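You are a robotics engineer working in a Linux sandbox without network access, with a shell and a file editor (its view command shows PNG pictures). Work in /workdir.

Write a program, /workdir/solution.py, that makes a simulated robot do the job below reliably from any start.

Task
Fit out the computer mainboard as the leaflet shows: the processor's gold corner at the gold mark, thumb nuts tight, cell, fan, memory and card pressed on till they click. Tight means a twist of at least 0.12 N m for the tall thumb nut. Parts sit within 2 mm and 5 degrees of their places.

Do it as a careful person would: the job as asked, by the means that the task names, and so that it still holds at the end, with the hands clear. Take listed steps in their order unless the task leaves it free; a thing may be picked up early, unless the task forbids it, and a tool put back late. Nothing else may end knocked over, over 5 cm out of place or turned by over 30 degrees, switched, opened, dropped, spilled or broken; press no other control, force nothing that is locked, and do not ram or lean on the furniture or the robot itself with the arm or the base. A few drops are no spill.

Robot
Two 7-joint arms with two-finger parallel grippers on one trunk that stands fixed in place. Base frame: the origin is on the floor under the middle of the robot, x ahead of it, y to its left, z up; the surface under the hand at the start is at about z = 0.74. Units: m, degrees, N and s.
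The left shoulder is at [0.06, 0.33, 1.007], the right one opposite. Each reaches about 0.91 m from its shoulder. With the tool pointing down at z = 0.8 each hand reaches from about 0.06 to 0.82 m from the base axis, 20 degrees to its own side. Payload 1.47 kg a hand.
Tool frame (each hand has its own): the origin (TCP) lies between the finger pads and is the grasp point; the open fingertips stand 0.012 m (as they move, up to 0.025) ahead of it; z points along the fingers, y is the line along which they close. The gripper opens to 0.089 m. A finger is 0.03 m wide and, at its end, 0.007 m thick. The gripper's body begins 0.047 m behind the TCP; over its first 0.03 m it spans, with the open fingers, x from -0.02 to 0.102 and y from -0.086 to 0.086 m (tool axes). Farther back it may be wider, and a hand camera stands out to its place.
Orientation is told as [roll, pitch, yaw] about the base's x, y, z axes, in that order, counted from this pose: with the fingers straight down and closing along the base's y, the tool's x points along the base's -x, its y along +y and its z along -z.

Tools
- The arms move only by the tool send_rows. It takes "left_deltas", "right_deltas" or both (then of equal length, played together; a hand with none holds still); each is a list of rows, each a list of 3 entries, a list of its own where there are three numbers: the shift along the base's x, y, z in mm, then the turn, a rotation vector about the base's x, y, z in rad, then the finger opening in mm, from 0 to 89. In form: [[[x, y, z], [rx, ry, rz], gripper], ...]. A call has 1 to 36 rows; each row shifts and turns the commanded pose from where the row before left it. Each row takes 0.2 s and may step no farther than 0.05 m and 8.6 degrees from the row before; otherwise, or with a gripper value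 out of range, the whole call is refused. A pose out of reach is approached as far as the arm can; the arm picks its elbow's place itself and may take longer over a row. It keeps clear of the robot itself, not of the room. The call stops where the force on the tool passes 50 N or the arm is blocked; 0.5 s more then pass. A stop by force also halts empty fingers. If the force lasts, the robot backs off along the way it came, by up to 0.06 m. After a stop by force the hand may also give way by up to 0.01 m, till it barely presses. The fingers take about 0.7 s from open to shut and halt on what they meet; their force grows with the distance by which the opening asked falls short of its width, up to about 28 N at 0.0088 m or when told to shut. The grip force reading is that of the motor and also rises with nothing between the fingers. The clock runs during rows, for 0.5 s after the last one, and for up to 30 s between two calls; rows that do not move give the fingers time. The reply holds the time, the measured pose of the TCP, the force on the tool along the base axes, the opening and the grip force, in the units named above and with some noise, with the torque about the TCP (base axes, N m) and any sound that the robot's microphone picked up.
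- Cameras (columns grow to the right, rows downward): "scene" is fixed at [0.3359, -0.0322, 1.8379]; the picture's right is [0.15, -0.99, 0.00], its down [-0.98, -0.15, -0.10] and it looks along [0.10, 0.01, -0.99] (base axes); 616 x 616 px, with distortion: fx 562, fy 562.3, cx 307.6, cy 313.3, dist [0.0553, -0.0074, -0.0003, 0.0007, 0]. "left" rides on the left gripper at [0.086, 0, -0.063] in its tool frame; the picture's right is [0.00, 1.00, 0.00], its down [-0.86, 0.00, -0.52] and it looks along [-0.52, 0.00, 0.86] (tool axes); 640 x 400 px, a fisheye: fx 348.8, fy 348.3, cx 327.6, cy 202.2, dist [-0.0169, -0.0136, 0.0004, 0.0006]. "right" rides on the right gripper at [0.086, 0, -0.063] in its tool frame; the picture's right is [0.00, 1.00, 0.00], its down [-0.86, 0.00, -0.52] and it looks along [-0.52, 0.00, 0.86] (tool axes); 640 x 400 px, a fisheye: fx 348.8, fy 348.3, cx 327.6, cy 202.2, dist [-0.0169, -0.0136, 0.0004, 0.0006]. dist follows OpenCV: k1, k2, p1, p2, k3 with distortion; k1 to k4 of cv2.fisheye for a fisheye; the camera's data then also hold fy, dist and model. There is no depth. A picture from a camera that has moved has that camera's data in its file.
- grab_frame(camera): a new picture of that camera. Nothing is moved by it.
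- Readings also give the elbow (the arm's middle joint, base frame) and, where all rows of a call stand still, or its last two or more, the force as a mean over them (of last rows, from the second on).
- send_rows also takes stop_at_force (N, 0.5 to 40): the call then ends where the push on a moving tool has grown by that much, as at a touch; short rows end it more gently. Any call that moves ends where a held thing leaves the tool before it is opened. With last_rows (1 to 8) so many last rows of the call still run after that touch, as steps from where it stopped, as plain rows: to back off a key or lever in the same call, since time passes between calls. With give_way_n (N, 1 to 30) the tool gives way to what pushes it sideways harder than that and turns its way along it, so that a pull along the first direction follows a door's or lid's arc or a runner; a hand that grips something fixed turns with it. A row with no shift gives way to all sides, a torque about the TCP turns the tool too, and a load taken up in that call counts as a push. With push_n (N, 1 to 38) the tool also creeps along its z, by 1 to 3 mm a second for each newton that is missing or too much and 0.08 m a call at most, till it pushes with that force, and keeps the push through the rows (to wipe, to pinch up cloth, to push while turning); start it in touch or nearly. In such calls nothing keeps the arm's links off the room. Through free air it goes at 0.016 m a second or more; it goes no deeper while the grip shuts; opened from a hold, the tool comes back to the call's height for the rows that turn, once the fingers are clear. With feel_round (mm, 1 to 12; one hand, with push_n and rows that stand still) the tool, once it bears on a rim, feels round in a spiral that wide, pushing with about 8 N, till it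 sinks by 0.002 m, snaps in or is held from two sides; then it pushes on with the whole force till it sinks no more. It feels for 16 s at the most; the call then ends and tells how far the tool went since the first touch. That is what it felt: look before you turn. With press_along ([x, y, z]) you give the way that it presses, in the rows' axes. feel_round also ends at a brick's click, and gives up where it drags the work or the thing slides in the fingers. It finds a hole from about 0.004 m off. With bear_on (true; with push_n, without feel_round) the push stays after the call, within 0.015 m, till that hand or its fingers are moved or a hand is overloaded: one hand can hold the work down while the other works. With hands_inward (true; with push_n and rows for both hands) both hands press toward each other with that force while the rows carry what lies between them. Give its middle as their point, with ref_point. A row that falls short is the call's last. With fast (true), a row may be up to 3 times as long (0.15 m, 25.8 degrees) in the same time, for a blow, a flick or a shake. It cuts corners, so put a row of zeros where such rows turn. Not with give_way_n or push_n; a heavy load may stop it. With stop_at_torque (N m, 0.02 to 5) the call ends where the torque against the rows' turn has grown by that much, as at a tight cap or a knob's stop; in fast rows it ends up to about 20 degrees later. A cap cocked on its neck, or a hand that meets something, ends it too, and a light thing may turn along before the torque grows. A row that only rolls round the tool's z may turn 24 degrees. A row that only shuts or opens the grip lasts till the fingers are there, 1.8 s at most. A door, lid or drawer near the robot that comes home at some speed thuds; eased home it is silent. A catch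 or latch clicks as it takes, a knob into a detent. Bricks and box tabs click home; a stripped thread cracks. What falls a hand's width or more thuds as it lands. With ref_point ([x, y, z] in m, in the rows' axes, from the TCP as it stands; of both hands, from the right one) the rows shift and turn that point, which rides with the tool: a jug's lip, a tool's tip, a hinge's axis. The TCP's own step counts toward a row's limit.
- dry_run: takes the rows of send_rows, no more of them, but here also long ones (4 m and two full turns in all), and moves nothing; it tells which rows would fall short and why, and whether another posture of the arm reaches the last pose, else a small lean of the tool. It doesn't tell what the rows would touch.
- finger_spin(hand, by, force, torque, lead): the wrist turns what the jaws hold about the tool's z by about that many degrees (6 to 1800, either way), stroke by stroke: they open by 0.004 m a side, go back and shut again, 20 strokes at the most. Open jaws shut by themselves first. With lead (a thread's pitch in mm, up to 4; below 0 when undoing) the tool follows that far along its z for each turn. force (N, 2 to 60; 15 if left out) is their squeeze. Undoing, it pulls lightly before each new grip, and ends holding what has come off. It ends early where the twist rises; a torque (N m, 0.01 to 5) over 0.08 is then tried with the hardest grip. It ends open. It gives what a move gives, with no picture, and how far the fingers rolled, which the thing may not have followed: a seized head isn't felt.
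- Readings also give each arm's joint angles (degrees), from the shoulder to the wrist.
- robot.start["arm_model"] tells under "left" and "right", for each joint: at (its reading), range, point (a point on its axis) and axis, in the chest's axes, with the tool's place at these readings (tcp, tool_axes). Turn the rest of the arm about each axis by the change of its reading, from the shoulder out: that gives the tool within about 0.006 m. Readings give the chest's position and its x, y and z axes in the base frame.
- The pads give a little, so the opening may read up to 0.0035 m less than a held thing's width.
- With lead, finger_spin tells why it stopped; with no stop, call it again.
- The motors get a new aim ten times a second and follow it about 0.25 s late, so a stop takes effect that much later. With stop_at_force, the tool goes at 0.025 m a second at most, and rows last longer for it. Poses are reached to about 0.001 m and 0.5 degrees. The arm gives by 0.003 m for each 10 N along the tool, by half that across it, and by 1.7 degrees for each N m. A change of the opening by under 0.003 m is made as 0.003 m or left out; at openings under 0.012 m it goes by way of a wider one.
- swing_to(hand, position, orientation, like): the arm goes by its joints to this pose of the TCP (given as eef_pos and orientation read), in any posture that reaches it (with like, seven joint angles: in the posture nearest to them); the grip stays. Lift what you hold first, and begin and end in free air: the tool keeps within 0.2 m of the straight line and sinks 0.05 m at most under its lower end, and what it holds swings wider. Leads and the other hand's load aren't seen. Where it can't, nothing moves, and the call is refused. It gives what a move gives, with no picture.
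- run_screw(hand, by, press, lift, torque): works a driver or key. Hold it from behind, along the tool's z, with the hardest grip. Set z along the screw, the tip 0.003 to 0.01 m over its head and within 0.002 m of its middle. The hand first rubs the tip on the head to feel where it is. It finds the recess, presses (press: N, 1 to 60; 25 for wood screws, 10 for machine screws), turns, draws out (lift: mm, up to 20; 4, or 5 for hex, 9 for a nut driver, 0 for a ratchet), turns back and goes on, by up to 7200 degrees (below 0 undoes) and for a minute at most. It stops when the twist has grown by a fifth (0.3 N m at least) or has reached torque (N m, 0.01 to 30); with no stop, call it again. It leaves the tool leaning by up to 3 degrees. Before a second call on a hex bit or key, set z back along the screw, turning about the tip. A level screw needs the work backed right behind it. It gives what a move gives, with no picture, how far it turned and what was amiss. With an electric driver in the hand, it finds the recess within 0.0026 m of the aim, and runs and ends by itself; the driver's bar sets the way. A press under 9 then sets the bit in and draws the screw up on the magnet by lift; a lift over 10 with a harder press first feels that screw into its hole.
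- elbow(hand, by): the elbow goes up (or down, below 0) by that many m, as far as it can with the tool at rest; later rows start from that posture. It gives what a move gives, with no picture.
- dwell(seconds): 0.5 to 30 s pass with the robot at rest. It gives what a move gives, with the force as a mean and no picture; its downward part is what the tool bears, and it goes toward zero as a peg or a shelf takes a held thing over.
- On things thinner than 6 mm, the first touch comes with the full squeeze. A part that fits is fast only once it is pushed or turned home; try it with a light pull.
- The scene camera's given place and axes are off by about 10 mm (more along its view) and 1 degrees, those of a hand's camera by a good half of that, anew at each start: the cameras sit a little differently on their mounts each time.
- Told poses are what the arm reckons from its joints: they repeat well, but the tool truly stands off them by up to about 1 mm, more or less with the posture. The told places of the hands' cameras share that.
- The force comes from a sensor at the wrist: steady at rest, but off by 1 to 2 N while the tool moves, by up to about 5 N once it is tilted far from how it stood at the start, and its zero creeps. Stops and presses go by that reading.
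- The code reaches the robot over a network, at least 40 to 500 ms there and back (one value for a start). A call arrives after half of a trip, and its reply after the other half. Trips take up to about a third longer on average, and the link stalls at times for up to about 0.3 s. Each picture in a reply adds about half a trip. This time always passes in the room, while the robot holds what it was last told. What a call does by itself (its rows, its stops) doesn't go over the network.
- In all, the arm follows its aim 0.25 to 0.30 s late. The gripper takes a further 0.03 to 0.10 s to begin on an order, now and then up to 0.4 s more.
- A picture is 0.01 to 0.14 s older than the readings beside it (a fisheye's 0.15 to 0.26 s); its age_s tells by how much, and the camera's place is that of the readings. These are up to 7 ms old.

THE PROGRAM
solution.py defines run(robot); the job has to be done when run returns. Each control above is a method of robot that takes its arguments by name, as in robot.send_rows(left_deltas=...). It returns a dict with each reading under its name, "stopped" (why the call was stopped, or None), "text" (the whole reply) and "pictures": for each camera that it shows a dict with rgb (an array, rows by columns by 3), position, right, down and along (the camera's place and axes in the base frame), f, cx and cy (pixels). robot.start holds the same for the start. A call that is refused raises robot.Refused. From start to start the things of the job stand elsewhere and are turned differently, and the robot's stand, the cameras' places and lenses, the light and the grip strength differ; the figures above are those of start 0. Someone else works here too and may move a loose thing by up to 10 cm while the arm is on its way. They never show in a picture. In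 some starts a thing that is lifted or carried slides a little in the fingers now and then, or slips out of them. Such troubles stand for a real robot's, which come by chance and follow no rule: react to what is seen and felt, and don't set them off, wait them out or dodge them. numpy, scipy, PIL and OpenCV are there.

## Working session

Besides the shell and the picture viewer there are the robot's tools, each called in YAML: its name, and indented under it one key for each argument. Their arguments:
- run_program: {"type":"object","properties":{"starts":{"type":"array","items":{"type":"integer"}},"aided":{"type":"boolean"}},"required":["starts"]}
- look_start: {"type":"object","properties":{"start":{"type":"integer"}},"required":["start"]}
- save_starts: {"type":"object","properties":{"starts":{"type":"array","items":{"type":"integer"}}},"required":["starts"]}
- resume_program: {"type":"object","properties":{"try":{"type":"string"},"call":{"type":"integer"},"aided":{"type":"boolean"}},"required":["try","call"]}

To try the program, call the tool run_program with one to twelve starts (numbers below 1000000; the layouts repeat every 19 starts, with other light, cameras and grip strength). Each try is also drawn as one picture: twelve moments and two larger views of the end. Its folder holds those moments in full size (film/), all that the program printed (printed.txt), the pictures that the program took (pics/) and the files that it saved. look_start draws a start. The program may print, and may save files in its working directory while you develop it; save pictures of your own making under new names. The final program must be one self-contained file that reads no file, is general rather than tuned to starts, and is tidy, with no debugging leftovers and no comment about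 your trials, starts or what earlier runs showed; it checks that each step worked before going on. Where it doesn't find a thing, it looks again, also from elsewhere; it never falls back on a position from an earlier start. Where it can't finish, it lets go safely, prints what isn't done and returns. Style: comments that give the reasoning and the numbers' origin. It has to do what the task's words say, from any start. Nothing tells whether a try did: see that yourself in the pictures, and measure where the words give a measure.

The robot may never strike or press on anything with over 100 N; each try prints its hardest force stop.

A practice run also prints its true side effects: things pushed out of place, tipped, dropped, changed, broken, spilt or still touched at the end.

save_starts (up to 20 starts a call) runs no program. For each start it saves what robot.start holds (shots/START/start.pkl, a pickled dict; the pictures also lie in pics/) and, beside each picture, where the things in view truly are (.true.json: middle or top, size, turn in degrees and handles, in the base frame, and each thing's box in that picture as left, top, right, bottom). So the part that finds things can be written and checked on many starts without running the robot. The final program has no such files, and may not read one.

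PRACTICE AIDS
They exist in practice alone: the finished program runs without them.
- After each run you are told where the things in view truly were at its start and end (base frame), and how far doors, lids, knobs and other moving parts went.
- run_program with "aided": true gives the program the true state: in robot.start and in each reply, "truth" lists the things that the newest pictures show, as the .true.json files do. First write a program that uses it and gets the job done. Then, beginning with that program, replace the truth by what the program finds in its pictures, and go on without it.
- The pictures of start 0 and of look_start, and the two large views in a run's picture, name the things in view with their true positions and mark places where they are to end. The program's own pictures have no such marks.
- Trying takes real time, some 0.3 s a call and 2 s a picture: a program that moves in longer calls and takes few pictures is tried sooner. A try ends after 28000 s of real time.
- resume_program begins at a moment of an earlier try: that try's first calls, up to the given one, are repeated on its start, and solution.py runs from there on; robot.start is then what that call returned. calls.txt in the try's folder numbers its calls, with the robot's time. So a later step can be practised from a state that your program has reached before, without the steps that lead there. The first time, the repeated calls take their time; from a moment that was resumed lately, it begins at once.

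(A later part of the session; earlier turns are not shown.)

```bash
cd /workdir; grep -n "DONE\|lip\|SLIP\|#9[01][0-9] \|#8[4-9][0-9] \|press\|lowered\|release\|PLAN" runs/041_start286/log.txt | sed -n '/DONE fan/,$p' | cut -c1-220 | head -90; sed -n 160,200p devrun.py; sed -n '880,915p' runs/041_start286/calls.txt | cut -c1-200
```

```text
1063:@ DONE fan
1075:@ PLAN memory stick [ 690.2 -192.2  762.4] right g0(F w7 c0.0)   cost 2.3 to [54.  21.4  1. ] 0s 00:09:30
1091:#840 t=1738 R send_ 3 rows [ 0.  0. 25.] 0deg g0.0  -> [689.7, -195.4, 837.0] [-3.5, -0.1, -179.9] F [0.1, 0.3, -0.7] T [0.0, 0.04, -0.01] o6.8 27.8 q [11, 41, -1, 80, 4, 58, 9]  (0.5s)
1094:#841 t=1739 R send_ 3 rows [-0.4 -0.2 39.5] 0deg g0.0  -> [689.5, -195.7, 877.2] [-3.5, 0.0, -180.0] F [0.3, 0.7, -0.9] T [-0.07, 0.07, -0.01] o6.8 27.8 q [11, 38, -1, 78, 4, 63, 9]  (0.5s)
1095:#842 t=1741 R swing   -> [449.4, -29.9, 877.0] [-0.2, -0.3, -179.9] F [0.1, 0.8, -0.5] T [-0.09, 0.02, 0.0] o6.8 27.2 q [32, 10, 5, 120, -1, 50, 38]  (0.7s)
1096:#843 t=1743 R send_ 3 rows [ -0.    0.  -12.3] 0deg g0.0  -> [450.0, -29.9, 865.0] [-0.1, -0.1, -179.9] F [0.3, 0.7, -0.7] T [-0.07, 0.07, 0.0] o6.8 27.7 q [36, 12, 1, 120, 0, 48, 38]  (0.5s)
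1097:#844 t=1747 L swing   -> [450.4, 95.0, 840.1] [0.0, 64.9, 90.1] F [0.4, -1.5, -0.4] T [0.05, 0.07, -0.11] o20.3 0.0 q [6, 16, 1, 137, 84, 65, -150]  (1.3s)
1098:#845 t=1748 L send_ 3 rows [-0.  0. -0.] 0deg g20.0  -> [450.3, 94.8, 840.4] [0.0, 64.9, 90.0] F [0.5, -1.5, -0.3] T [0.05, 0.08, -0.12] o20.3 0.0 q [6, 16, 1, 137, 83, 65, -150]  (0.4s)
1099:#846 pic right
1100:#847 pic left
1102:#848 t=1751 L send_ 4 rows [-0.  36.3 16.9] 0deg g20.0  -> [450.0, 130.8, 858.0] [-0.1, 64.9, 89.9] F [0.2, -1.2, -0.1] T [0.05, 0.05, -0.08] o20.3 0.1 q [2, 12, -2, 138, 78, 68, -148]  (0.7s)
1103:#849 t=1755 L swing   -> [330.4, 380.2, 980.4] [-0.1, 0.2, 180.0] F [0.9, -0.9, 0.0] T [0.11, 0.13, 0.0] o20.3 0.0 q [-11, -41, 0, 149, 0, 71, -11]  (1.3s)
1104:#850 t=1756 L send_ 3 rows [-0. -0.  0.] 0deg g20.0  -> [330.5, 379.9, 980.3] [-0.1, 0.1, 179.9] F [0.8, -0.9, 0.0] T [0.11, 0.13, 0.0] o20.3 0.1 q [-11, -41, 0, 149, 0, 71, -11]  (0.4s)
1105:#851 t=1758 R send_ 3 rows [-0.1  0.  20. ] 0deg g0.0  -> [450.2, -29.9, 885.2] [-0.1, -0.1, -179.9] F [0.5, 0.4, -0.7] T [-0.03, 0.1, -0.01] o6.8 28.2 q [36, 10, 1, 119, 0, 51, 37]  (0.7s)
1106:#852 t=1760 R swing   -> [639.0, -89.9, 884.4] [-0.2, -0.1, -179.9] F [0.1, 0.6, -0.8] T [-0.06, 0.03, -0.01] o6.8 27.6 q [22, 35, 0, 82, 0, 63, 22]  (0.7s)
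1107:#853 t=1761 R send_ 3 rows [ -0.   0. -40.] 0deg g0.0  -> [638.7, -89.7, 844.6] [-0.2, -0.1, -179.9] F [0.2, 0.4, -0.8] T [-0.03, 0.06, -0.01] o6.8 27.8 q [22, 37, 0, 85, 0, 58, 22]  (0.8s)
1108:#854 pic right
1110:#855 t=1763 R send_ 3 rows [ -0.1   0.1 -12.9] 0deg g0.0  -> [638.4, -89.9, 831.6] [-0.2, -0.2, -179.9] F [0.2, 0.3, -0.6] T [-0.02, 0.06, 0.0] o6.8 27.5 q [22, 38, 0, 86, 0, 56, 22]  (1.2s)
1111:#856 t=1765 R send_ 3 rows [ 0.3  0.5 -4.8] 0deg g0.0  -> [639.1, -89.2, 827.4] [0.3, 0.1, -179.9] F [0.3, 0.4, -0.7] T [-0.03, 0.07, 0.0] o6.8 27.4 q [23, 39, 0, 85, 0, 56, 23]  (1.1s)
1112:#857 pic right
1115:#858 t=1767 R send_ 3 rows [-0.1 -0.4 -4.6] 0deg g0.0  -> [638.5, -89.5, 821.8] [-0.2, -0.1, -179.4] F [0.3, 0.6, -0.6] T [-0.07, 0.07, -0.01] o6.8 27.6 q [22, 39, 0, 86, 0, 55, 22]  (1.2s)
1116:#859 t=1768 R send_ 3 rows [ 0.5 -0.1 -2. ] 0deg g0.0  -> [639.7, -89.5, 820.3] [0.3, 0.1, -179.9] F [0.3, 0.5, -0.8] T [-0.05, 0.07, 0.0] o6.8 27.5 q [23, 39, 0, 86, 0, 55, 23]  (1.1s)
1117:#860 t=1772 R send_ 11 rows [-0.7 -0.1 -6. ] 0deg g0.0 {'stop_at_force': 4} -> [638.4, -89.2, 814.1] [-0.2, -0.1, -179.9] F [0.3, 0.5, -0.5] T [-0.05, 0.07, 0.0] o6.8 28.0 q [22, 40, 0, 86, 0, 54, 22]  (2.4s)
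1118:@ lowered False [53.4 20.8  9.3] yaw -0.1 tilt 0.2
1119:@ press from [53.4 20.8  9.3] yaw -0.1 tilt 0.2
1120:#861 t=1773 R send_ 3 rows [ 0.   0.  -1.5] 0deg g0.0  -> [639.7, -89.2, 813.3] [-0.2, 0.0, -179.9] F [2.9, 0.9, 0.4] T [-0.08, 0.04, -0.01] o6.8 27.9 q [22, 40, 0, 86, 0, 54, 22]  (1.2s)
1121:#862 t=1775 R send_ 3 rows [ 0.5  0.1 -1.5] 0deg g0.0  -> [639.8, -89.5, 812.8] [-0.3, -0.1, -180.0] F [3.1, 0.8, 1.6] T [-0.03, 0.13, -0.03] o6.8 27.8 q [22, 40, 0, 86, 0, 54, 22]  (1.2s)
1122:#863 t=1776 R send_ 3 rows [ 0.3 -0.1 -1.5] 0deg g0.0  -> [640.0, -89.5, 811.3] [-0.2, -0.1, -179.9] F [0.9, 0.3, 3.0] T [-0.08, 0.13, -0.02] o6.8 27.6 q [22, 40, 0, 86, 0, 54, 22]  (1.1s)
1123:#864 t=1778 R send_ 3 rows [-0.4 -0.3 -3. ] 0deg g0.0  -> [639.7, -89.4, 810.8] [-0.2, 0.1, -179.9] F [-0.4, 0.0, 6.8] T [-0.1, 0.1, -0.03] o6.8 27.5 q [22, 40, 0, 86, 0, 54, 22]  (1.2s)
1124:#865 t=1779 R send_ 3 rows [-0.7 -0.3 -3. ] 0deg g0.0  -> [639.7, -89.4, 809.9] [-0.3, 0.2, -179.9] F [0.5, 0.6, 7.8] T [-0.1, 0.08, -0.02] o6.8 28.2 q [22, 40, 0, 86, 0, 53, 22]  (1.2s)
1125:#866 t=1781 R send_ 3 rows [-0.5 -0.2 -3. ] 0deg g0.0  -> [639.7, -89.3, 809.1] [-0.3, 0.3, -179.9] F [-1.5, -0.2, 11.2] T [-0.14, 0.08, -0.03] o6.8 27.0 q [22, 40, 0, 86, 0, 53, 22]  (1.2s)
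1126:#867 t=1782 R send_ 3 rows [-0.9 -0.4 -3. ] 0deg g0.0  -> [639.7, -89.3, 805.2] [-0.1, 0.1, -179.9] F [1.7, 1.0, 9.0] T [-0.08, 0.0, -0.02] o6.8 28.1 q [22, 41, 0, 86, 0, 53, 22] ['heard: snap'] (1.2s)
1127:#868 t=1784 R send_ 3 rows [-0.3 -0.1 -3. ] 0deg g0.0  -> [639.7, -89.4, 805.2] [-0.2, 0.1, -179.9] F [1.0, 0.7, 13.5] T [-0.09, 0.16, -0.02] o6.8 27.8 q [22, 41, 0, 86, 0, 53, 22]  (1.1s)
1128:#869 t=1785 R send_ 3 rows [-0.4 -0.2 -3. ] 0deg g0.0  -> [639.7, -89.3, 805.2] [-0.2, 0.1, -179.9] F [-1.7, -0.3, 18.3] T [-0.15, 0.23, -0.02] o6.8 28.2 q [22, 41, 0, 86, 0, 53, 22]  (1.1s)
1129:#870 t=1787 R send_ 6 rows [ 3.5  1.5 13.3] 1deg g0.0  -> [639.7, -89.2, 805.2] [-0.1, 0.2, -179.9] F [0.6, 0.6, 2.2] T [-0.1, 0.04, -0.02] o6.8 27.4 q [23, 41, 0, 86, 0, 53, 22]  (1.6s)
1130:@ pressed True [53.5 22.3  0.4] yaw -0.1 tilt 0.2
1131:@ release [53.5 22.3  0.4] yaw -0.1 tilt 0.2
1132:#871 t=1789 R send_ 3 rows [0 0 0] 0deg g13.8  -> [639.8, -89.1, 804.4] [-0.1, 0.2, -179.9] F [0.4, 0.5, -0.3] T [-0.05, 0.09, -0.01] o14.0 0.0 q [23, 41, 0, 86, 0, 53, 22]  (0.8s)
1133:#872 t=1791 R send_ 6 rows [0.1 0.2 9.2] 0deg g13.8  -> [639.8, -89.4, 814.1] [-0.1, 0.2, -179.9] F [0.4, 0.5, -0.2] T [-0.04, 0.1, -0.02] o14.0 0.1 q [23, 40, 0, 86, 0, 54, 22]  (0.4s)
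1134:#873 t=1793 R send_ 3 rows [ 0.  0. 35.] 0deg g13.8  -> [639.1, -89.4, 849.0] [-0.1, 0.2, -179.9] F [0.4, 0.4, -0.5] T [-0.03, 0.08, -0.01] o14.0 0.0 q [22, 37, 0, 85, 0, 58, 22]  (0.3s)
1135:@ DONE memory stick
1136:@ PLAN memory stick [ 693.4 -236.5  760.8] right g66(F w7 c0.5)   cost 6.4 to [73.  21.4  1. ] 0s 00:10:13
1138:#874 t=1795 R send_ 3 rows [-0.7 -0.3 19.6] 0deg g20.8  -> [638.7, -89.7, 868.6] [0.0, 0.2, -179.9] F [0.0, 0.9, -0.4] T [-0.1, 0.03, -0.01] o20.9 0.2 q [22, 36, 0, 84, 0, 61, 22]  (0.4s)
1139:#875 t=1797 R swing   -> [691.4, -282.0, 868.9] [-0.8, 0.8, -179.4] F [0.0, 0.3, -0.4] T [-0.01, 0.03, -0.01] o20.9 0.1 q [4, 36, 0, 82, 1, 60, 3]  (0.5s)
1140:#876 t=1799 R send_ 3 rows [ 0.   0.  -3.3] 0deg g20.8  -> [691.7, -282.9, 866.0] [-0.8, 0.8, -179.4] F [0.4, 0.7, 0.0] T [-0.07, 0.1, -0.01] o20.9 0.0 q [4, 37, 0, 82, 1, 60, 3]  (0.4s)
1141:#877 pic right
1142:#878 t=1802 R send_ 5 rows [  0.7  45.9 -24.4] 0deg g20.8  -> [692.4, -237.0, 841.1] [-0.8, 0.8, -179.4] F [0.6, 0.7, -0.2] T [-0.08, 0.11, -0.01] o20.9 0.1 q [8, 40, 1, 82, 0, 58, 8]  (0.4s)
1143:#879 pic right
1147:@ PLAN memory stick [ 690.2 -236.1  761.1] right g44(F w7 c0.5)   cost 5.7 to [73.  21.4  1. ] 0s 00:10:19
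1149:#880 t=1806 R swing   -> [691.3, -286.0, 865.0] [-2.6, 0.0, -179.8] F [0.5, 1.5, -0.4] T [-0.22, 0.11, 0.0] o20.9 0.1 q [2, 37, 1, 82, 2, 61, 2]  (0.6s)
1150:#881 t=1807 R send_ 3 rows [0. 0. 0.] 0deg g20.8  -> [691.2, -286.0, 864.5] [-2.6, -0.1, -179.8] F [0.3, 0.7, -0.4] T [-0.07, 0.07, -0.01] o20.9 0.0 q [2, 37, 1, 82, 2, 61, 2]  (0.3s)
1151:#882 pic right
1152:#883 t=1810 R send_ 5 rows [ -0.5  48.4 -22.7] 0deg g20.8  -> [690.2, -238.3, 841.2] [-2.6, -0.2, -179.8] F [0.2, 0.9, -0.3] T [-0.1, 0.05, -0.01] o20.9 0.0 q [6, 40, 2, 82, 2, 58, 6]  (0.4s)
1153:#884 pic right
1155:#885 t=1815 R send_ 3 rows [ 0.3  0.4 -9.2] 0deg g20.8  -> [690.3, -237.2, 832.3] [-3.1, -0.3, -179.8] F [0.6, 0.7, -0.4] T [-0.08, 0.12, 0.0] o20.9 0.2 q [6, 40, 2, 82, 2, 58, 6]  (0.8s)
1156:#886 t=1818 R send_ 12 rows [  0.2  -0.7 -27.3] 0deg g20.8 {'stop_at_force': 5} -> [690.0, -238.2, 805.6] [-2.6, -0.1, -179.8] F [0.4, 0.8, -0.3] T [-0.08, 0.09, 0.0] o20.9 0.1 q [6, 42, 2, 83, 2, 54, 6]  (0.6s)
1157:#887 t=1822 R send_ 17 rows [ 0.5  0.3 -8.6] 0deg g20.8 {'stop_at_force': 3} -> [690.3, -238.3, 796.2] [-2.6, -0.1, -179.8] F [0.4, 0.6, -0.3] T [-0.06, 0.09, 0.0] o20.9 0.1 q [6, 43, 2, 84, 2, 53, 6]  (0.8s)
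1158:#888 t=1824 R send_ 3 rows [0 0 0] 0deg g0.0  -> [690.4, -238.4, 796.4] [-2.6, -0.1, -179.7] F [0.5, 0.2, -0.3] T [-0.09, 0.07, 0.02] o6.8 27.5 q [6, 43, 2, 83, 2, 53, 6]  (0.5s)
1160:#889 t=1826 R send_ 7 rows [ 0.  0. 20.] 0deg g0.0 {'stop_at_force': 10} -> [690.6, -238.1, 816.8] [-2.6, -0.1, -179.8] F [0.3, 0.5, -0.7] T [-0.05, 0.07, -0.02] o6.8 27.9 q [6, 42, 2, 83, 2, 56, 6]  (0.8s)
1161:#890 t=1828 R send_ 3 rows [ 0.  0. 25.] 0deg g0.0  -> [690.4, -238.8, 841.6] [-2.6, -0.1, -179.8] F [0.3, 0.6, -0.8] T [-0.06, 0.07, 0.0] o6.8 27.9 q [6, 40, 2, 82, 2, 58, 6]  (0.6s)
1164:#891 t=1830 R send_ 4 rows [-1.  -1.  40.2] 0deg g0.0  -> [689.4, -239.4, 882.1] [-2.6, -0.1, -179.8] F [0.4, 1.0, -0.8] T [-0.12, 0.09, -0.01] o6.8 27.9 q [6, 37, 2, 80, 2, 64, 6]  (0.5s)
1165:#892 t=1832 R swing   -> [449.9, -30.0, 881.5] [0.1, -0.1, -179.9] F [0.5, 0.5, -0.7] T [-0.06, 0.11, -0.01] o6.8 28.0 q [36, 10, 2, 119, 0, 51, 38]  (0.6s)
1166:#893 t=1833 R send_ 3 rows [ -0.    0.  -16.9] 0deg g0.0  -> [449.1, -29.7, 864.5] [0.1, -0.1, -179.9] F [0.4, 0.6, -0.8] T [-0.07, 0.09, -0.01] o6.8 27.9 q [36, 12, 2, 121, 0, 48, 38]  (0.4s)
1167:#894 t=1837 L swing   -> [450.0, 95.0, 840.1] [-0.2, 65.1, 90.0] F [0.2, -0.6, 0.0] T [0.04, 0.05, -0.08] o20.3 0.1 q [5, 16, 1, 137, 84, 65, -150]  (1.1s)
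1168:#895 t=1838 L send_ 3 rows [-0.  0. -0.] 0deg g20.0  -> [450.1, 95.2, 840.5] [-0.2, 65.1, 90.0] F [0.3, -0.5, 0.1] T [0.05, 0.05, -0.09] o20.3 0.0 q [5, 16, 1, 137, 84, 65, -150]  (0.4s)
1169:#896 pic right
1170:#897 pic left
1172:#898 t=1841 L send_ 4 rows [-0.  36.3 16.9] 0deg g20.0  -> [449.8, 130.8, 857.3] [-0.2, 65.1, 90.0] F [0.0, -1.2, -0.1] T [0.07, 0.03, -0.06] o20.3 0.0 q [2, 13, -2, 138, 78, 68, -148]  (0.6s)
1173:#899 t=1845 L swing   -> [329.9, 380.5, 980.4] [-0.2, 0.0, -180.0] F [0.9, -0.6, 0.1] T [0.05, 0.13, 0.01] o20.3 0.0 q [-11, -41, 0, 149, 0, 71, -11]  (1.2s)
1174:#900 t=1847 L send_ 3 rows [-0. -0.  0.] 0deg g20.0  -> [330.0, 380.3, 980.3] [-0.1, 0.0, 179.9] F [0.9, -0.8, 0.0] T [0.09, 0.15, 0.01] o20.3 0.1 q [-11, -40, 0, 149, 0, 71, -11]  (0.5s)
1175:#901 t=1848 R send_ 3 rows [-0.8  0.4 24.4] 0deg g0.0  -> [449.2, -29.8, 889.1] [0.1, -0.1, -179.9] F [0.5, 0.6, -0.6] T [-0.07, 0.11, -0.01] o6.8 27.6 q [36, 9, 2, 119, 0, 52, 38]  (0.5s)
1176:#902 t=1851 R swing   -> [639.2, -109.0, 888.8] [0.2, -0.2, -179.9] F [0.1, 0.9, -0.6] T [-0.13, 0.05, -0.02] o0.0 22.3 q [21, 33, 0, 84, 0, 63, 21] ['stopped (right hand): the held thing left the tool'] (0.9s)
1177:@ setback the memory stick has slipped out of the fingers
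1178:@ PRINT the memory stick has slipped out of the fingers; trying again
1180:#903 t=1852 R swing   -> [639.1, -108.9, 888.7] [0.2, -0.2, -179.9] F [0.2, 1.0, -0.6] T [-0.13, 0.06, -0.02] o0.0 22.1 q [21, 33, 0, 84, 0, 63, 21] ['stopped (right hand): the held thing left the tool'] (0.4s)
1182:#904 t=1854 R swing   -> [329.4, -320.2, 980.1] [-0.1, 0.2, 179.9] F [0.2, 0.6, 0.1] T [-0.07, 0.06, -0.01] o0.0 22.3 q [-14, -43, 13, 150, 9, 72, -7]  (0.6s)
1183:#905 t=1856 R send_ 3 rows [ 0. -0.  0.] 0deg g0.0  -> [329.8, -320.0, 980.0] [-0.1, 0.1, 180.0] F [0.3, 0.6, -0.2] T [-0.07, 0.09, -0.01] o0.0 22.3 q [-14, -43, 13, 150, 9, 72, -7]  (0.3s)
1184:#906 t=1859 L swing   -> [551.4, -111.1, 901.4] [-0.1, 30.9, -179.9] F [1.0, 0.1, -0.3] T [-0.03, 0.12, 0.0] o20.3 0.0 q [47, 28, 0, 98, -38, 38, 74]  (0.7s)
1185:#907 t=1860 L send_ 3 rows [ 0. -0.  0.] 0deg g20.0  -> [551.2, -110.9, 901.8] [-0.1, 30.9, -179.9] F [1.3, 0.4, -0.2] T [-0.06, 0.16, -0.01] o20.3 0.0 q [47, 28, 0, 98, -38, 38, 74]  (0.3s)
1186:#908 pic left
1187:#909 t=1862 L swing   -> [475.6, -35.7, 901.7] [0.0, 30.9, -179.9] F [0.9, -0.1, -0.3] T [0.01, 0.11, 0.03] o20.3 0.1 q [48, 10, -1, 124, -44, 32, 82]  (0.4s)
1188:#910 t=1864 L send_ 3 rows [ 0. -0.  0.] 0deg g20.0  -> [476.2, -35.9, 901.5] [-0.1, 30.9, -179.9] F [0.9, 0.0, -0.4] T [0.0, 0.11, 0.02] o20.3 0.0 q [48, 10, -1, 124, -44, 32, 81]  (0.3s)
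1189:#911 pic left
1192:@ PLAN NUDGE memory stick [ 639.8 -126.1  767.7] yaw -65.3 tilt 88.2 share 0.78 ev 112 rest 12B TRUE-mid [ 0.2  0.3 -1.2] tilt 101 yaw 90.0 1s
1194:#912 t=1897 L swing   -> [329.4, 380.3, 980.1] [-0.1, 0.0, 179.8] F [0.9, -0.2, -0.1] T [0.0, 0.15, 0.01] o20.3 0.0 q [-11, -41, 0, 149, 0, 71, -11]  (5.9s)
1195:#913 t=1899 L send_ 3 rows [-0. -0. -0.] 0deg g20.0  -> [329.9, 380.2, 980.2] [-0.1, 0.0, 179.9] F [0.6, -0.4, -0.1] T [0.03, 0.11, 0.01] o20.3 0.0 q [-11, -40, 0, 149, 0, 71, -11]  (0.4s)
1196:#914 t=1903 R swing   -> [725.7, -87.7, 858.4] [-0.1, -0.1, 0.1] F [0.3, 0.8, -0.3] T [-0.11, 0.06, -0.01] o0.0 22.4 q [19, 61, 2, 42, -2, 77, -159]  (1.1s)
1197:#915 t=1905 R send_ 3 rows [0.  0.1 0. ] 0deg g40.0  -> [725.8, -88.0, 858.4] [0.0, -0.1, 0.0] F [0.3, 0.8, -0.2] T [-0.1, 0.06, -0.01] o40.0 0.1 q [19, 61, 2, 42, -2, 77, -159]  (0.5s)
1198:#916 pic right
1199:#917 t=1907 R send_ 5 rows [  0. -45. -25.] 0deg g40.0  -> [725.2, -133.3, 833.6] [0.0, -0.1, 0.0] F [0.5, 0.9, -0.2] T [-0.11, 0.1, -0.01] o40.0 0.0 q [15, 55, 3, 56, -3, 69, -162]  (0.4s)
wrap(Job,'pry',before=lambda j,a,t,d:log('@ PRY',a.name,d))
wrap(Job,'fallen_in',after=lambda r,j,k:log('@ DONE FALLEN IN',k.name) if r else None)
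if 'resume' in CFG:
    def work(j):
        c=CFG['resume'][str(START)]; a,b=c['run'].split('_'); D='/workdir/runs/%03d_start%s'%(int(a),b); R=[]
        with open(D+'/views.pkl','rb') as f:
            while True:
                try: R.append(pickle.load(f))
                except EOFError: break
        files=sorted((p for p in glob.glob(D+'/pics/*.png') if not os.path.basename(p).startswith('000_')),key=lambda p:int(os.path.basename(p).split('_')[0]))
        for d,p in zip(R,files): d['file']=p
        R=[d for d in R if d['n']<=c['n']]; K={k.name:k for k in SEARCH_ORDER}; last=R[-1]
        tables=[float(l.split()[2]) for l in open(D+'/log.txt') if l.startswith('@ table')]
        for arm,z in zip(j.arms,tables[::-1]):
            d=[d for d in R if d['arm']==arm.name][-1]; arm.camera.mount,arm.camera.balance=d['mount'],d['balance']; arm.count_heights_from(z-TABLE_Z)
        j.scene.board=last['board']; j.scene.mounted=[(K[n],p) for n,p in last['mounted']]; kind=K[c['kind']]
        j.scene.things=[Thing(K[n],p,(K[n].rests+K[n].fallen+K[n].propped)[r]) for n,p,r in last['things'] if n!=kind.name]
        for k,p in list(j.scene.mounted): j.free[k]=[f for f in j.free[k] if norm(f-p[:2,3])>3]
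        for i,d in enumerate([d for d in R if d['stack']==['look_over_board']][-3:]):
            j.board_views[i]=View(dict(rgb=cv2.imread(d['file'])[...,::-1].copy(),f=d['focus'][0],fy=d['focus'][1],cx=d['centre'][0],cy=d['centre'][1],dist=d['dist']),d['tool'],d['opening'],j.arms[0].camera)
        j.lost.append(Thing(kind,j.scene.board@shift(*j.free[kind][0],5))); j.fit(kind)
    Job.work=work
880 1807.2 s send_rows
881 1807.6 s grab_frame
882 1809.7 s send_rows
883 1810.0 s grab_frame
884 1814.8 s send_rows
885 1818.1 s send_rows
886 1822.4 s send_rows
887 1824.1 s send_rows
888 1826.4 s send_rows
889 1828.0 s send_rows
890 1829.7 s send_rows
891 1831.6 s swing_to
892 1833.1 s send_rows
893 1837.0 s swing_to
894 1838.5 s send_rows
895 1838.8 s grab_frame
896 1839.3 s grab_frame
897 1841.3 s send_rows
898 1845.1 s swing_to
899 1846.7 s send_rows
900 1848.2 s send_rows
901 1850.7 s swing_to
902 1851.5 s swing_to
903 1854.1 s swing_to
904 1855.7 s send_rows
905 1858.6 s swing_to
906 1860.1 s send_rows
907 1860.4 s grab_frame
908 1862.2 s swing_to
909 1863.7 s send_rows
910 1864.1 s grab_frame
911 1897.2 s swing_to
912 1898.8 s send_rows
913 1902.8 s swing_to
914 1904.8 s send_rows
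915 1905.1 s grab_frame
```

```bash
cd /workdir; sed -n 1,125p src/60_grips.py | head -60; grep -n "def gripper" -A22 src/*.py; grep -n "def tip_z" -A6 src/*.py; grep -n "def move" -A32 src/40_arm.py; grep -n "def still" -A5 src/40_arm.py;  grep -n "def steer" -A16 src/40_arm.py
```

```text
# ---------------------------------------------------------------------------
# Ways to hold the parts
# ---------------------------------------------------------------------------


def gripper(opening, width=None):
    """The hand as boxes in the tool's frame, for all openings between these two."""
    width = opening if width is None else width
    tip, inner, outer = max(tip_z(opening), tip_z(width)), width / 2, opening / 2
    finger = [box(-16, 16, inner, outer + 7, tip - 6, tip), box(-16, 16, inner, outer + 14, tip - 48, tip - 6),
              box(-20, 20, inner, outer + 45, -65, -25)]
    body = [box(-20, 20, -52, 52, -65, -47), box(-38, 38, -52, 52, -130, -65), box(30, 106, -22, 22, -130, -47),
            box(-45, 45, -45, 45, -290, -130)]
    return finger + [opposite(b) for b in finger] + body


# What a grip is good for: fitting the part, offering it to the other hand, or only shifting it.
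# A makeshift holds less of the part, and is for getting it out of a tight place.
FIT, OFFER, SHIFT, MAKESHIFT = range(4)


class Grip:
    """The tool's pose in a part's frame. The jaws come in open by the play beyond the part's
    width, and the part rises so far between the pads. With feel, the fingertips go down till they
    touch, as there is little to take."""

    def __init__(self, pose, width, rise, play, use, cost, feel):
        self.pose, self.width, self.rise, self.play = pose, width, rise, play
        self.use, self.cost, self.feel = use, cost, feel
        self.open, self.release = width + play, width + min(play, 7)
        self.shut = max(width - 10, 0)  # 8.8 mm short of the width gives the full force
        self.least, self.most = width - 3.5, width + 2  # the openings that show a hold; the pads give a little


def pinches(frame, yaws, leans, width, rise, play=12, use=FIT, cost=0.0, feel=False):
    """Grips from above the frame, with the lowest corner of the pads at the height of its origin.
    Leaning lengthens the arm's reach, but the pads then overlap the part, which rises above their
    corner, only in a wedge. That wedge's centre is put over the origin."""
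    for yaw, lean in itertools.product(yaws, leans):
        ahead = np.clip(rise / 3 / np.tan(np.radians(lean + 1e-3)), 4, 15)
        before, after = frame @ turn(z=yaw), shift(x=-ahead) @ hand(0, lean) @ shift(15, 0, -tip_z(width))
        yield Grip(before @ after, width, rise, play, use, cost + lean / 6, feel)
        for aside in (0,) if lean else (0, -7, 7, -12, 12):
            pose = before @ shift(aside, 0, min(0.3 * rise, 2.5)) @ after
            yield Grip(pose, width, rise, min(play, 6), MAKESHIFT, cost + lean / 6 + abs(aside) / 9, feel)


def clutches(thing):
    """Grips for a part that lies askew. The jaws come down along one of its axes, round its middle
    or an end, and shut on whatever is between them. As it may swing round, any opening will do."""
    points = thing.points
    for axis, aside, depth in itertools.product(thing.pose[:3, :3].T, (0, -0.42, 0.42), (0, 0.3, 0.55, 0.78)):
        length = np.ptp(points @ axis)
        if abs(axis[2]) > 0.8 or (aside and length < 70):
            continue
        frame = shift(*thing.middle + aside * length * axis) @ turn(z=np.degrees(np.arctan2(axis[1], axis[0])))
        x, y, z = apply(inv(frame), points).T
        y, z = y[np.abs(x) < 20], z[np.abs(x) < 20]
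src/60_grips.py:8:def gripper(opening, width=None):
src/60_grips.py-9-    """The hand as boxes in the tool's frame, for all openings between these two."""
src/60_grips.py-10-    width = opening if width is None else width
src/60_grips.py-11-    tip, inner, outer = max(tip_z(opening), tip_z(width)), width / 2, opening / 2
src/60_grips.py-12-    finger = [box(-16, 16, inner, outer + 7, tip - 6, tip), box(-16, 16, inner, outer + 14, tip - 48, tip - 6),
src/60_grips.py-13-              box(-20, 20, inner, outer + 45, -65, -25)]
src/60_grips.py-14-    body = [box(-20, 20, -52, 52, -65, -47), box(-38, 38, -52, 52, -130, -65), box(30, 106, -22, 22, -130, -47),
src/60_grips.py-15-            box(-45, 45, -45, 45, -290, -130)]
src/60_grips.py-16-    return finger + [opposite(b) for b in finger] + body
src/60_grips.py-17-
src/60_grips.py-18-
src/60_grips.py-19-# What a grip is good for: fitting the part, offering it to the other hand, or only shifting it.
src/60_grips.py-20-# A makeshift holds less of the part, and is for getting it out of a tight place.
src/60_grips.py-21-FIT, OFFER, SHIFT, MAKESHIFT = range(4)
src/60_grips.py-22-
src/60_grips.py-23-
src/60_grips.py-24-class Grip:
src/60_grips.py-25-    """The tool's pose in a part's frame. The jaws come in open by the play beyond the part's
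src/60_grips.py-26-    width, and the part rises so far between the pads. With feel, the fingertips go down till they
src/60_grips.py-27-    touch, as there is little to take."""
src/60_grips.py-28-
src/60_grips.py-29-    def __init__(self, pose, width, rise, play, use, cost, feel):
src/60_grips.py-30-        self.pose, self.width, self.rise, self.play = pose, width, rise, play
src/20_vision.py:81:def tip_z(opening):
src/20_vision.py-82-    """How far the fingertips stand ahead of the TCP. They swing on 55 mm links, which gives
src/20_vision.py-83-    the stated 12 mm when open and 25 mm at the most."""
src/20_vision.py-84-    return np.sqrt(55.0 ** 2 - (opening / 2 - 8.9) ** 2) - 30.04
src/20_vision.py-85-
src/20_vision.py-86-
src/20_vision.py-87-# Points all over a cube, for the lens bends a box's edges.
197:    def move(self, *way, pace=40.0, **options):
198-        """Goes through these poses."""
199-        rows = [row for a, b in zip((self.aim, *way), way) for row in self.rows(a, b, pace)]
200-        return self.send(rows + self.still(2), **options)
201-
202-    def steer(self, pose, pace=40.0, **options):
203-        """Goes on to this pose from the measured one. Friction leaves the arm about 0.6 mm behind
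204-        its aim, so this is more exact than move, as long as the arm keeps its direction."""
205-        return self.send(self.rows(self.pose, pose, pace) + self.still(2), **options)
206-
207-    def orbit(self, centre, angle, rise, pace, **options):
208-        """Turns about the vertical through the centre, by at most this many degrees in each row."""
209-        about, count = shift(*place_of(centre)), int(np.ceil(max(abs(angle) / pace, 1e-3)))
210-        way = [about @ shift(z=rise * part) @ turn(z=angle * part) @ inv(about) @ self.aim
211-               for part in np.linspace(0, 1, count + 1)]
212-        rows = [[(place_of(b) - place_of(a)).tolist(), [0, 0, np.radians(angle / count)], self.jaws]
213-                for a, b in zip(way, way[1:])]
214-        return self.send(rows + self.still(), **options)
215-
216-    def swing(self, joints):
217-        """Goes by its joints to this posture, and tells whether the robot found a way there."""
218-        pose = self.chain.forward(joints[None])[0][0]
219-        position = (place_of(pose) + self.too_high * UP) / 1000
220-        angles = Rotation.from_matrix((pose @ FINGERS_DOWN)[:3, :3]).as_euler('xyz', degrees=True)
221-        try:
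222-            reply = self.robot.swing_to(hand=self.name, position=position.tolist(), orientation=angles.tolist(),
223-                                        like=joints.tolist())
224-        except self.robot.Refused:
225-            return False
226-        self.aim = pose
227-        if self.read(reply):
228-            raise Setback(f'the {self.name} arm was {reply["stopped"]}')
229-        return True
181:    def still(self, count=1):
182-        return [[[0, 0, 0], [0, 0, 0], self.jaws]] * count
183-
184-    def send(self, rows, **options):
185-        """Plays the rows, and tells whether one of the stops in the options has ended them."""
186-        for first in range(0, len(rows), 36):
202:    def steer(self, pose, pace=40.0, **options):
203-        """Goes on to this pose from the measured one. Friction leaves the arm about 0.6 mm behind
204-        its aim, so this is more exact than move, as long as the arm keeps its direction."""
205-        return self.send(self.rows(self.pose, pose, pace) + self.still(2), **options)
206-
207-    def orbit(self, centre, angle, rise, pace, **options):
208-        """Turns about the vertical through the centre, by at most this many degrees in each row."""
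209-        about, count = shift(*place_of(centre)), int(np.ceil(max(abs(angle) / pace, 1e-3)))
210-        way = [about @ shift(z=rise * part) @ turn(z=angle * part) @ inv(about) @ self.aim
211-               for part in np.linspace(0, 1, count + 1)]
212-        rows = [[(place_of(b) - place_of(a)).tolist(), [0, 0, np.radians(angle / count)], self.jaws]
213-                for a, b in zip(way, way[1:])]
214-        return self.send(rows + self.still(), **options)
215-
216-    def swing(self, joints):
217-        """Goes by its joints to this posture, and tells whether the robot found a way there."""
218-        pose = self.chain.forward(joints[None])[0][0]
```

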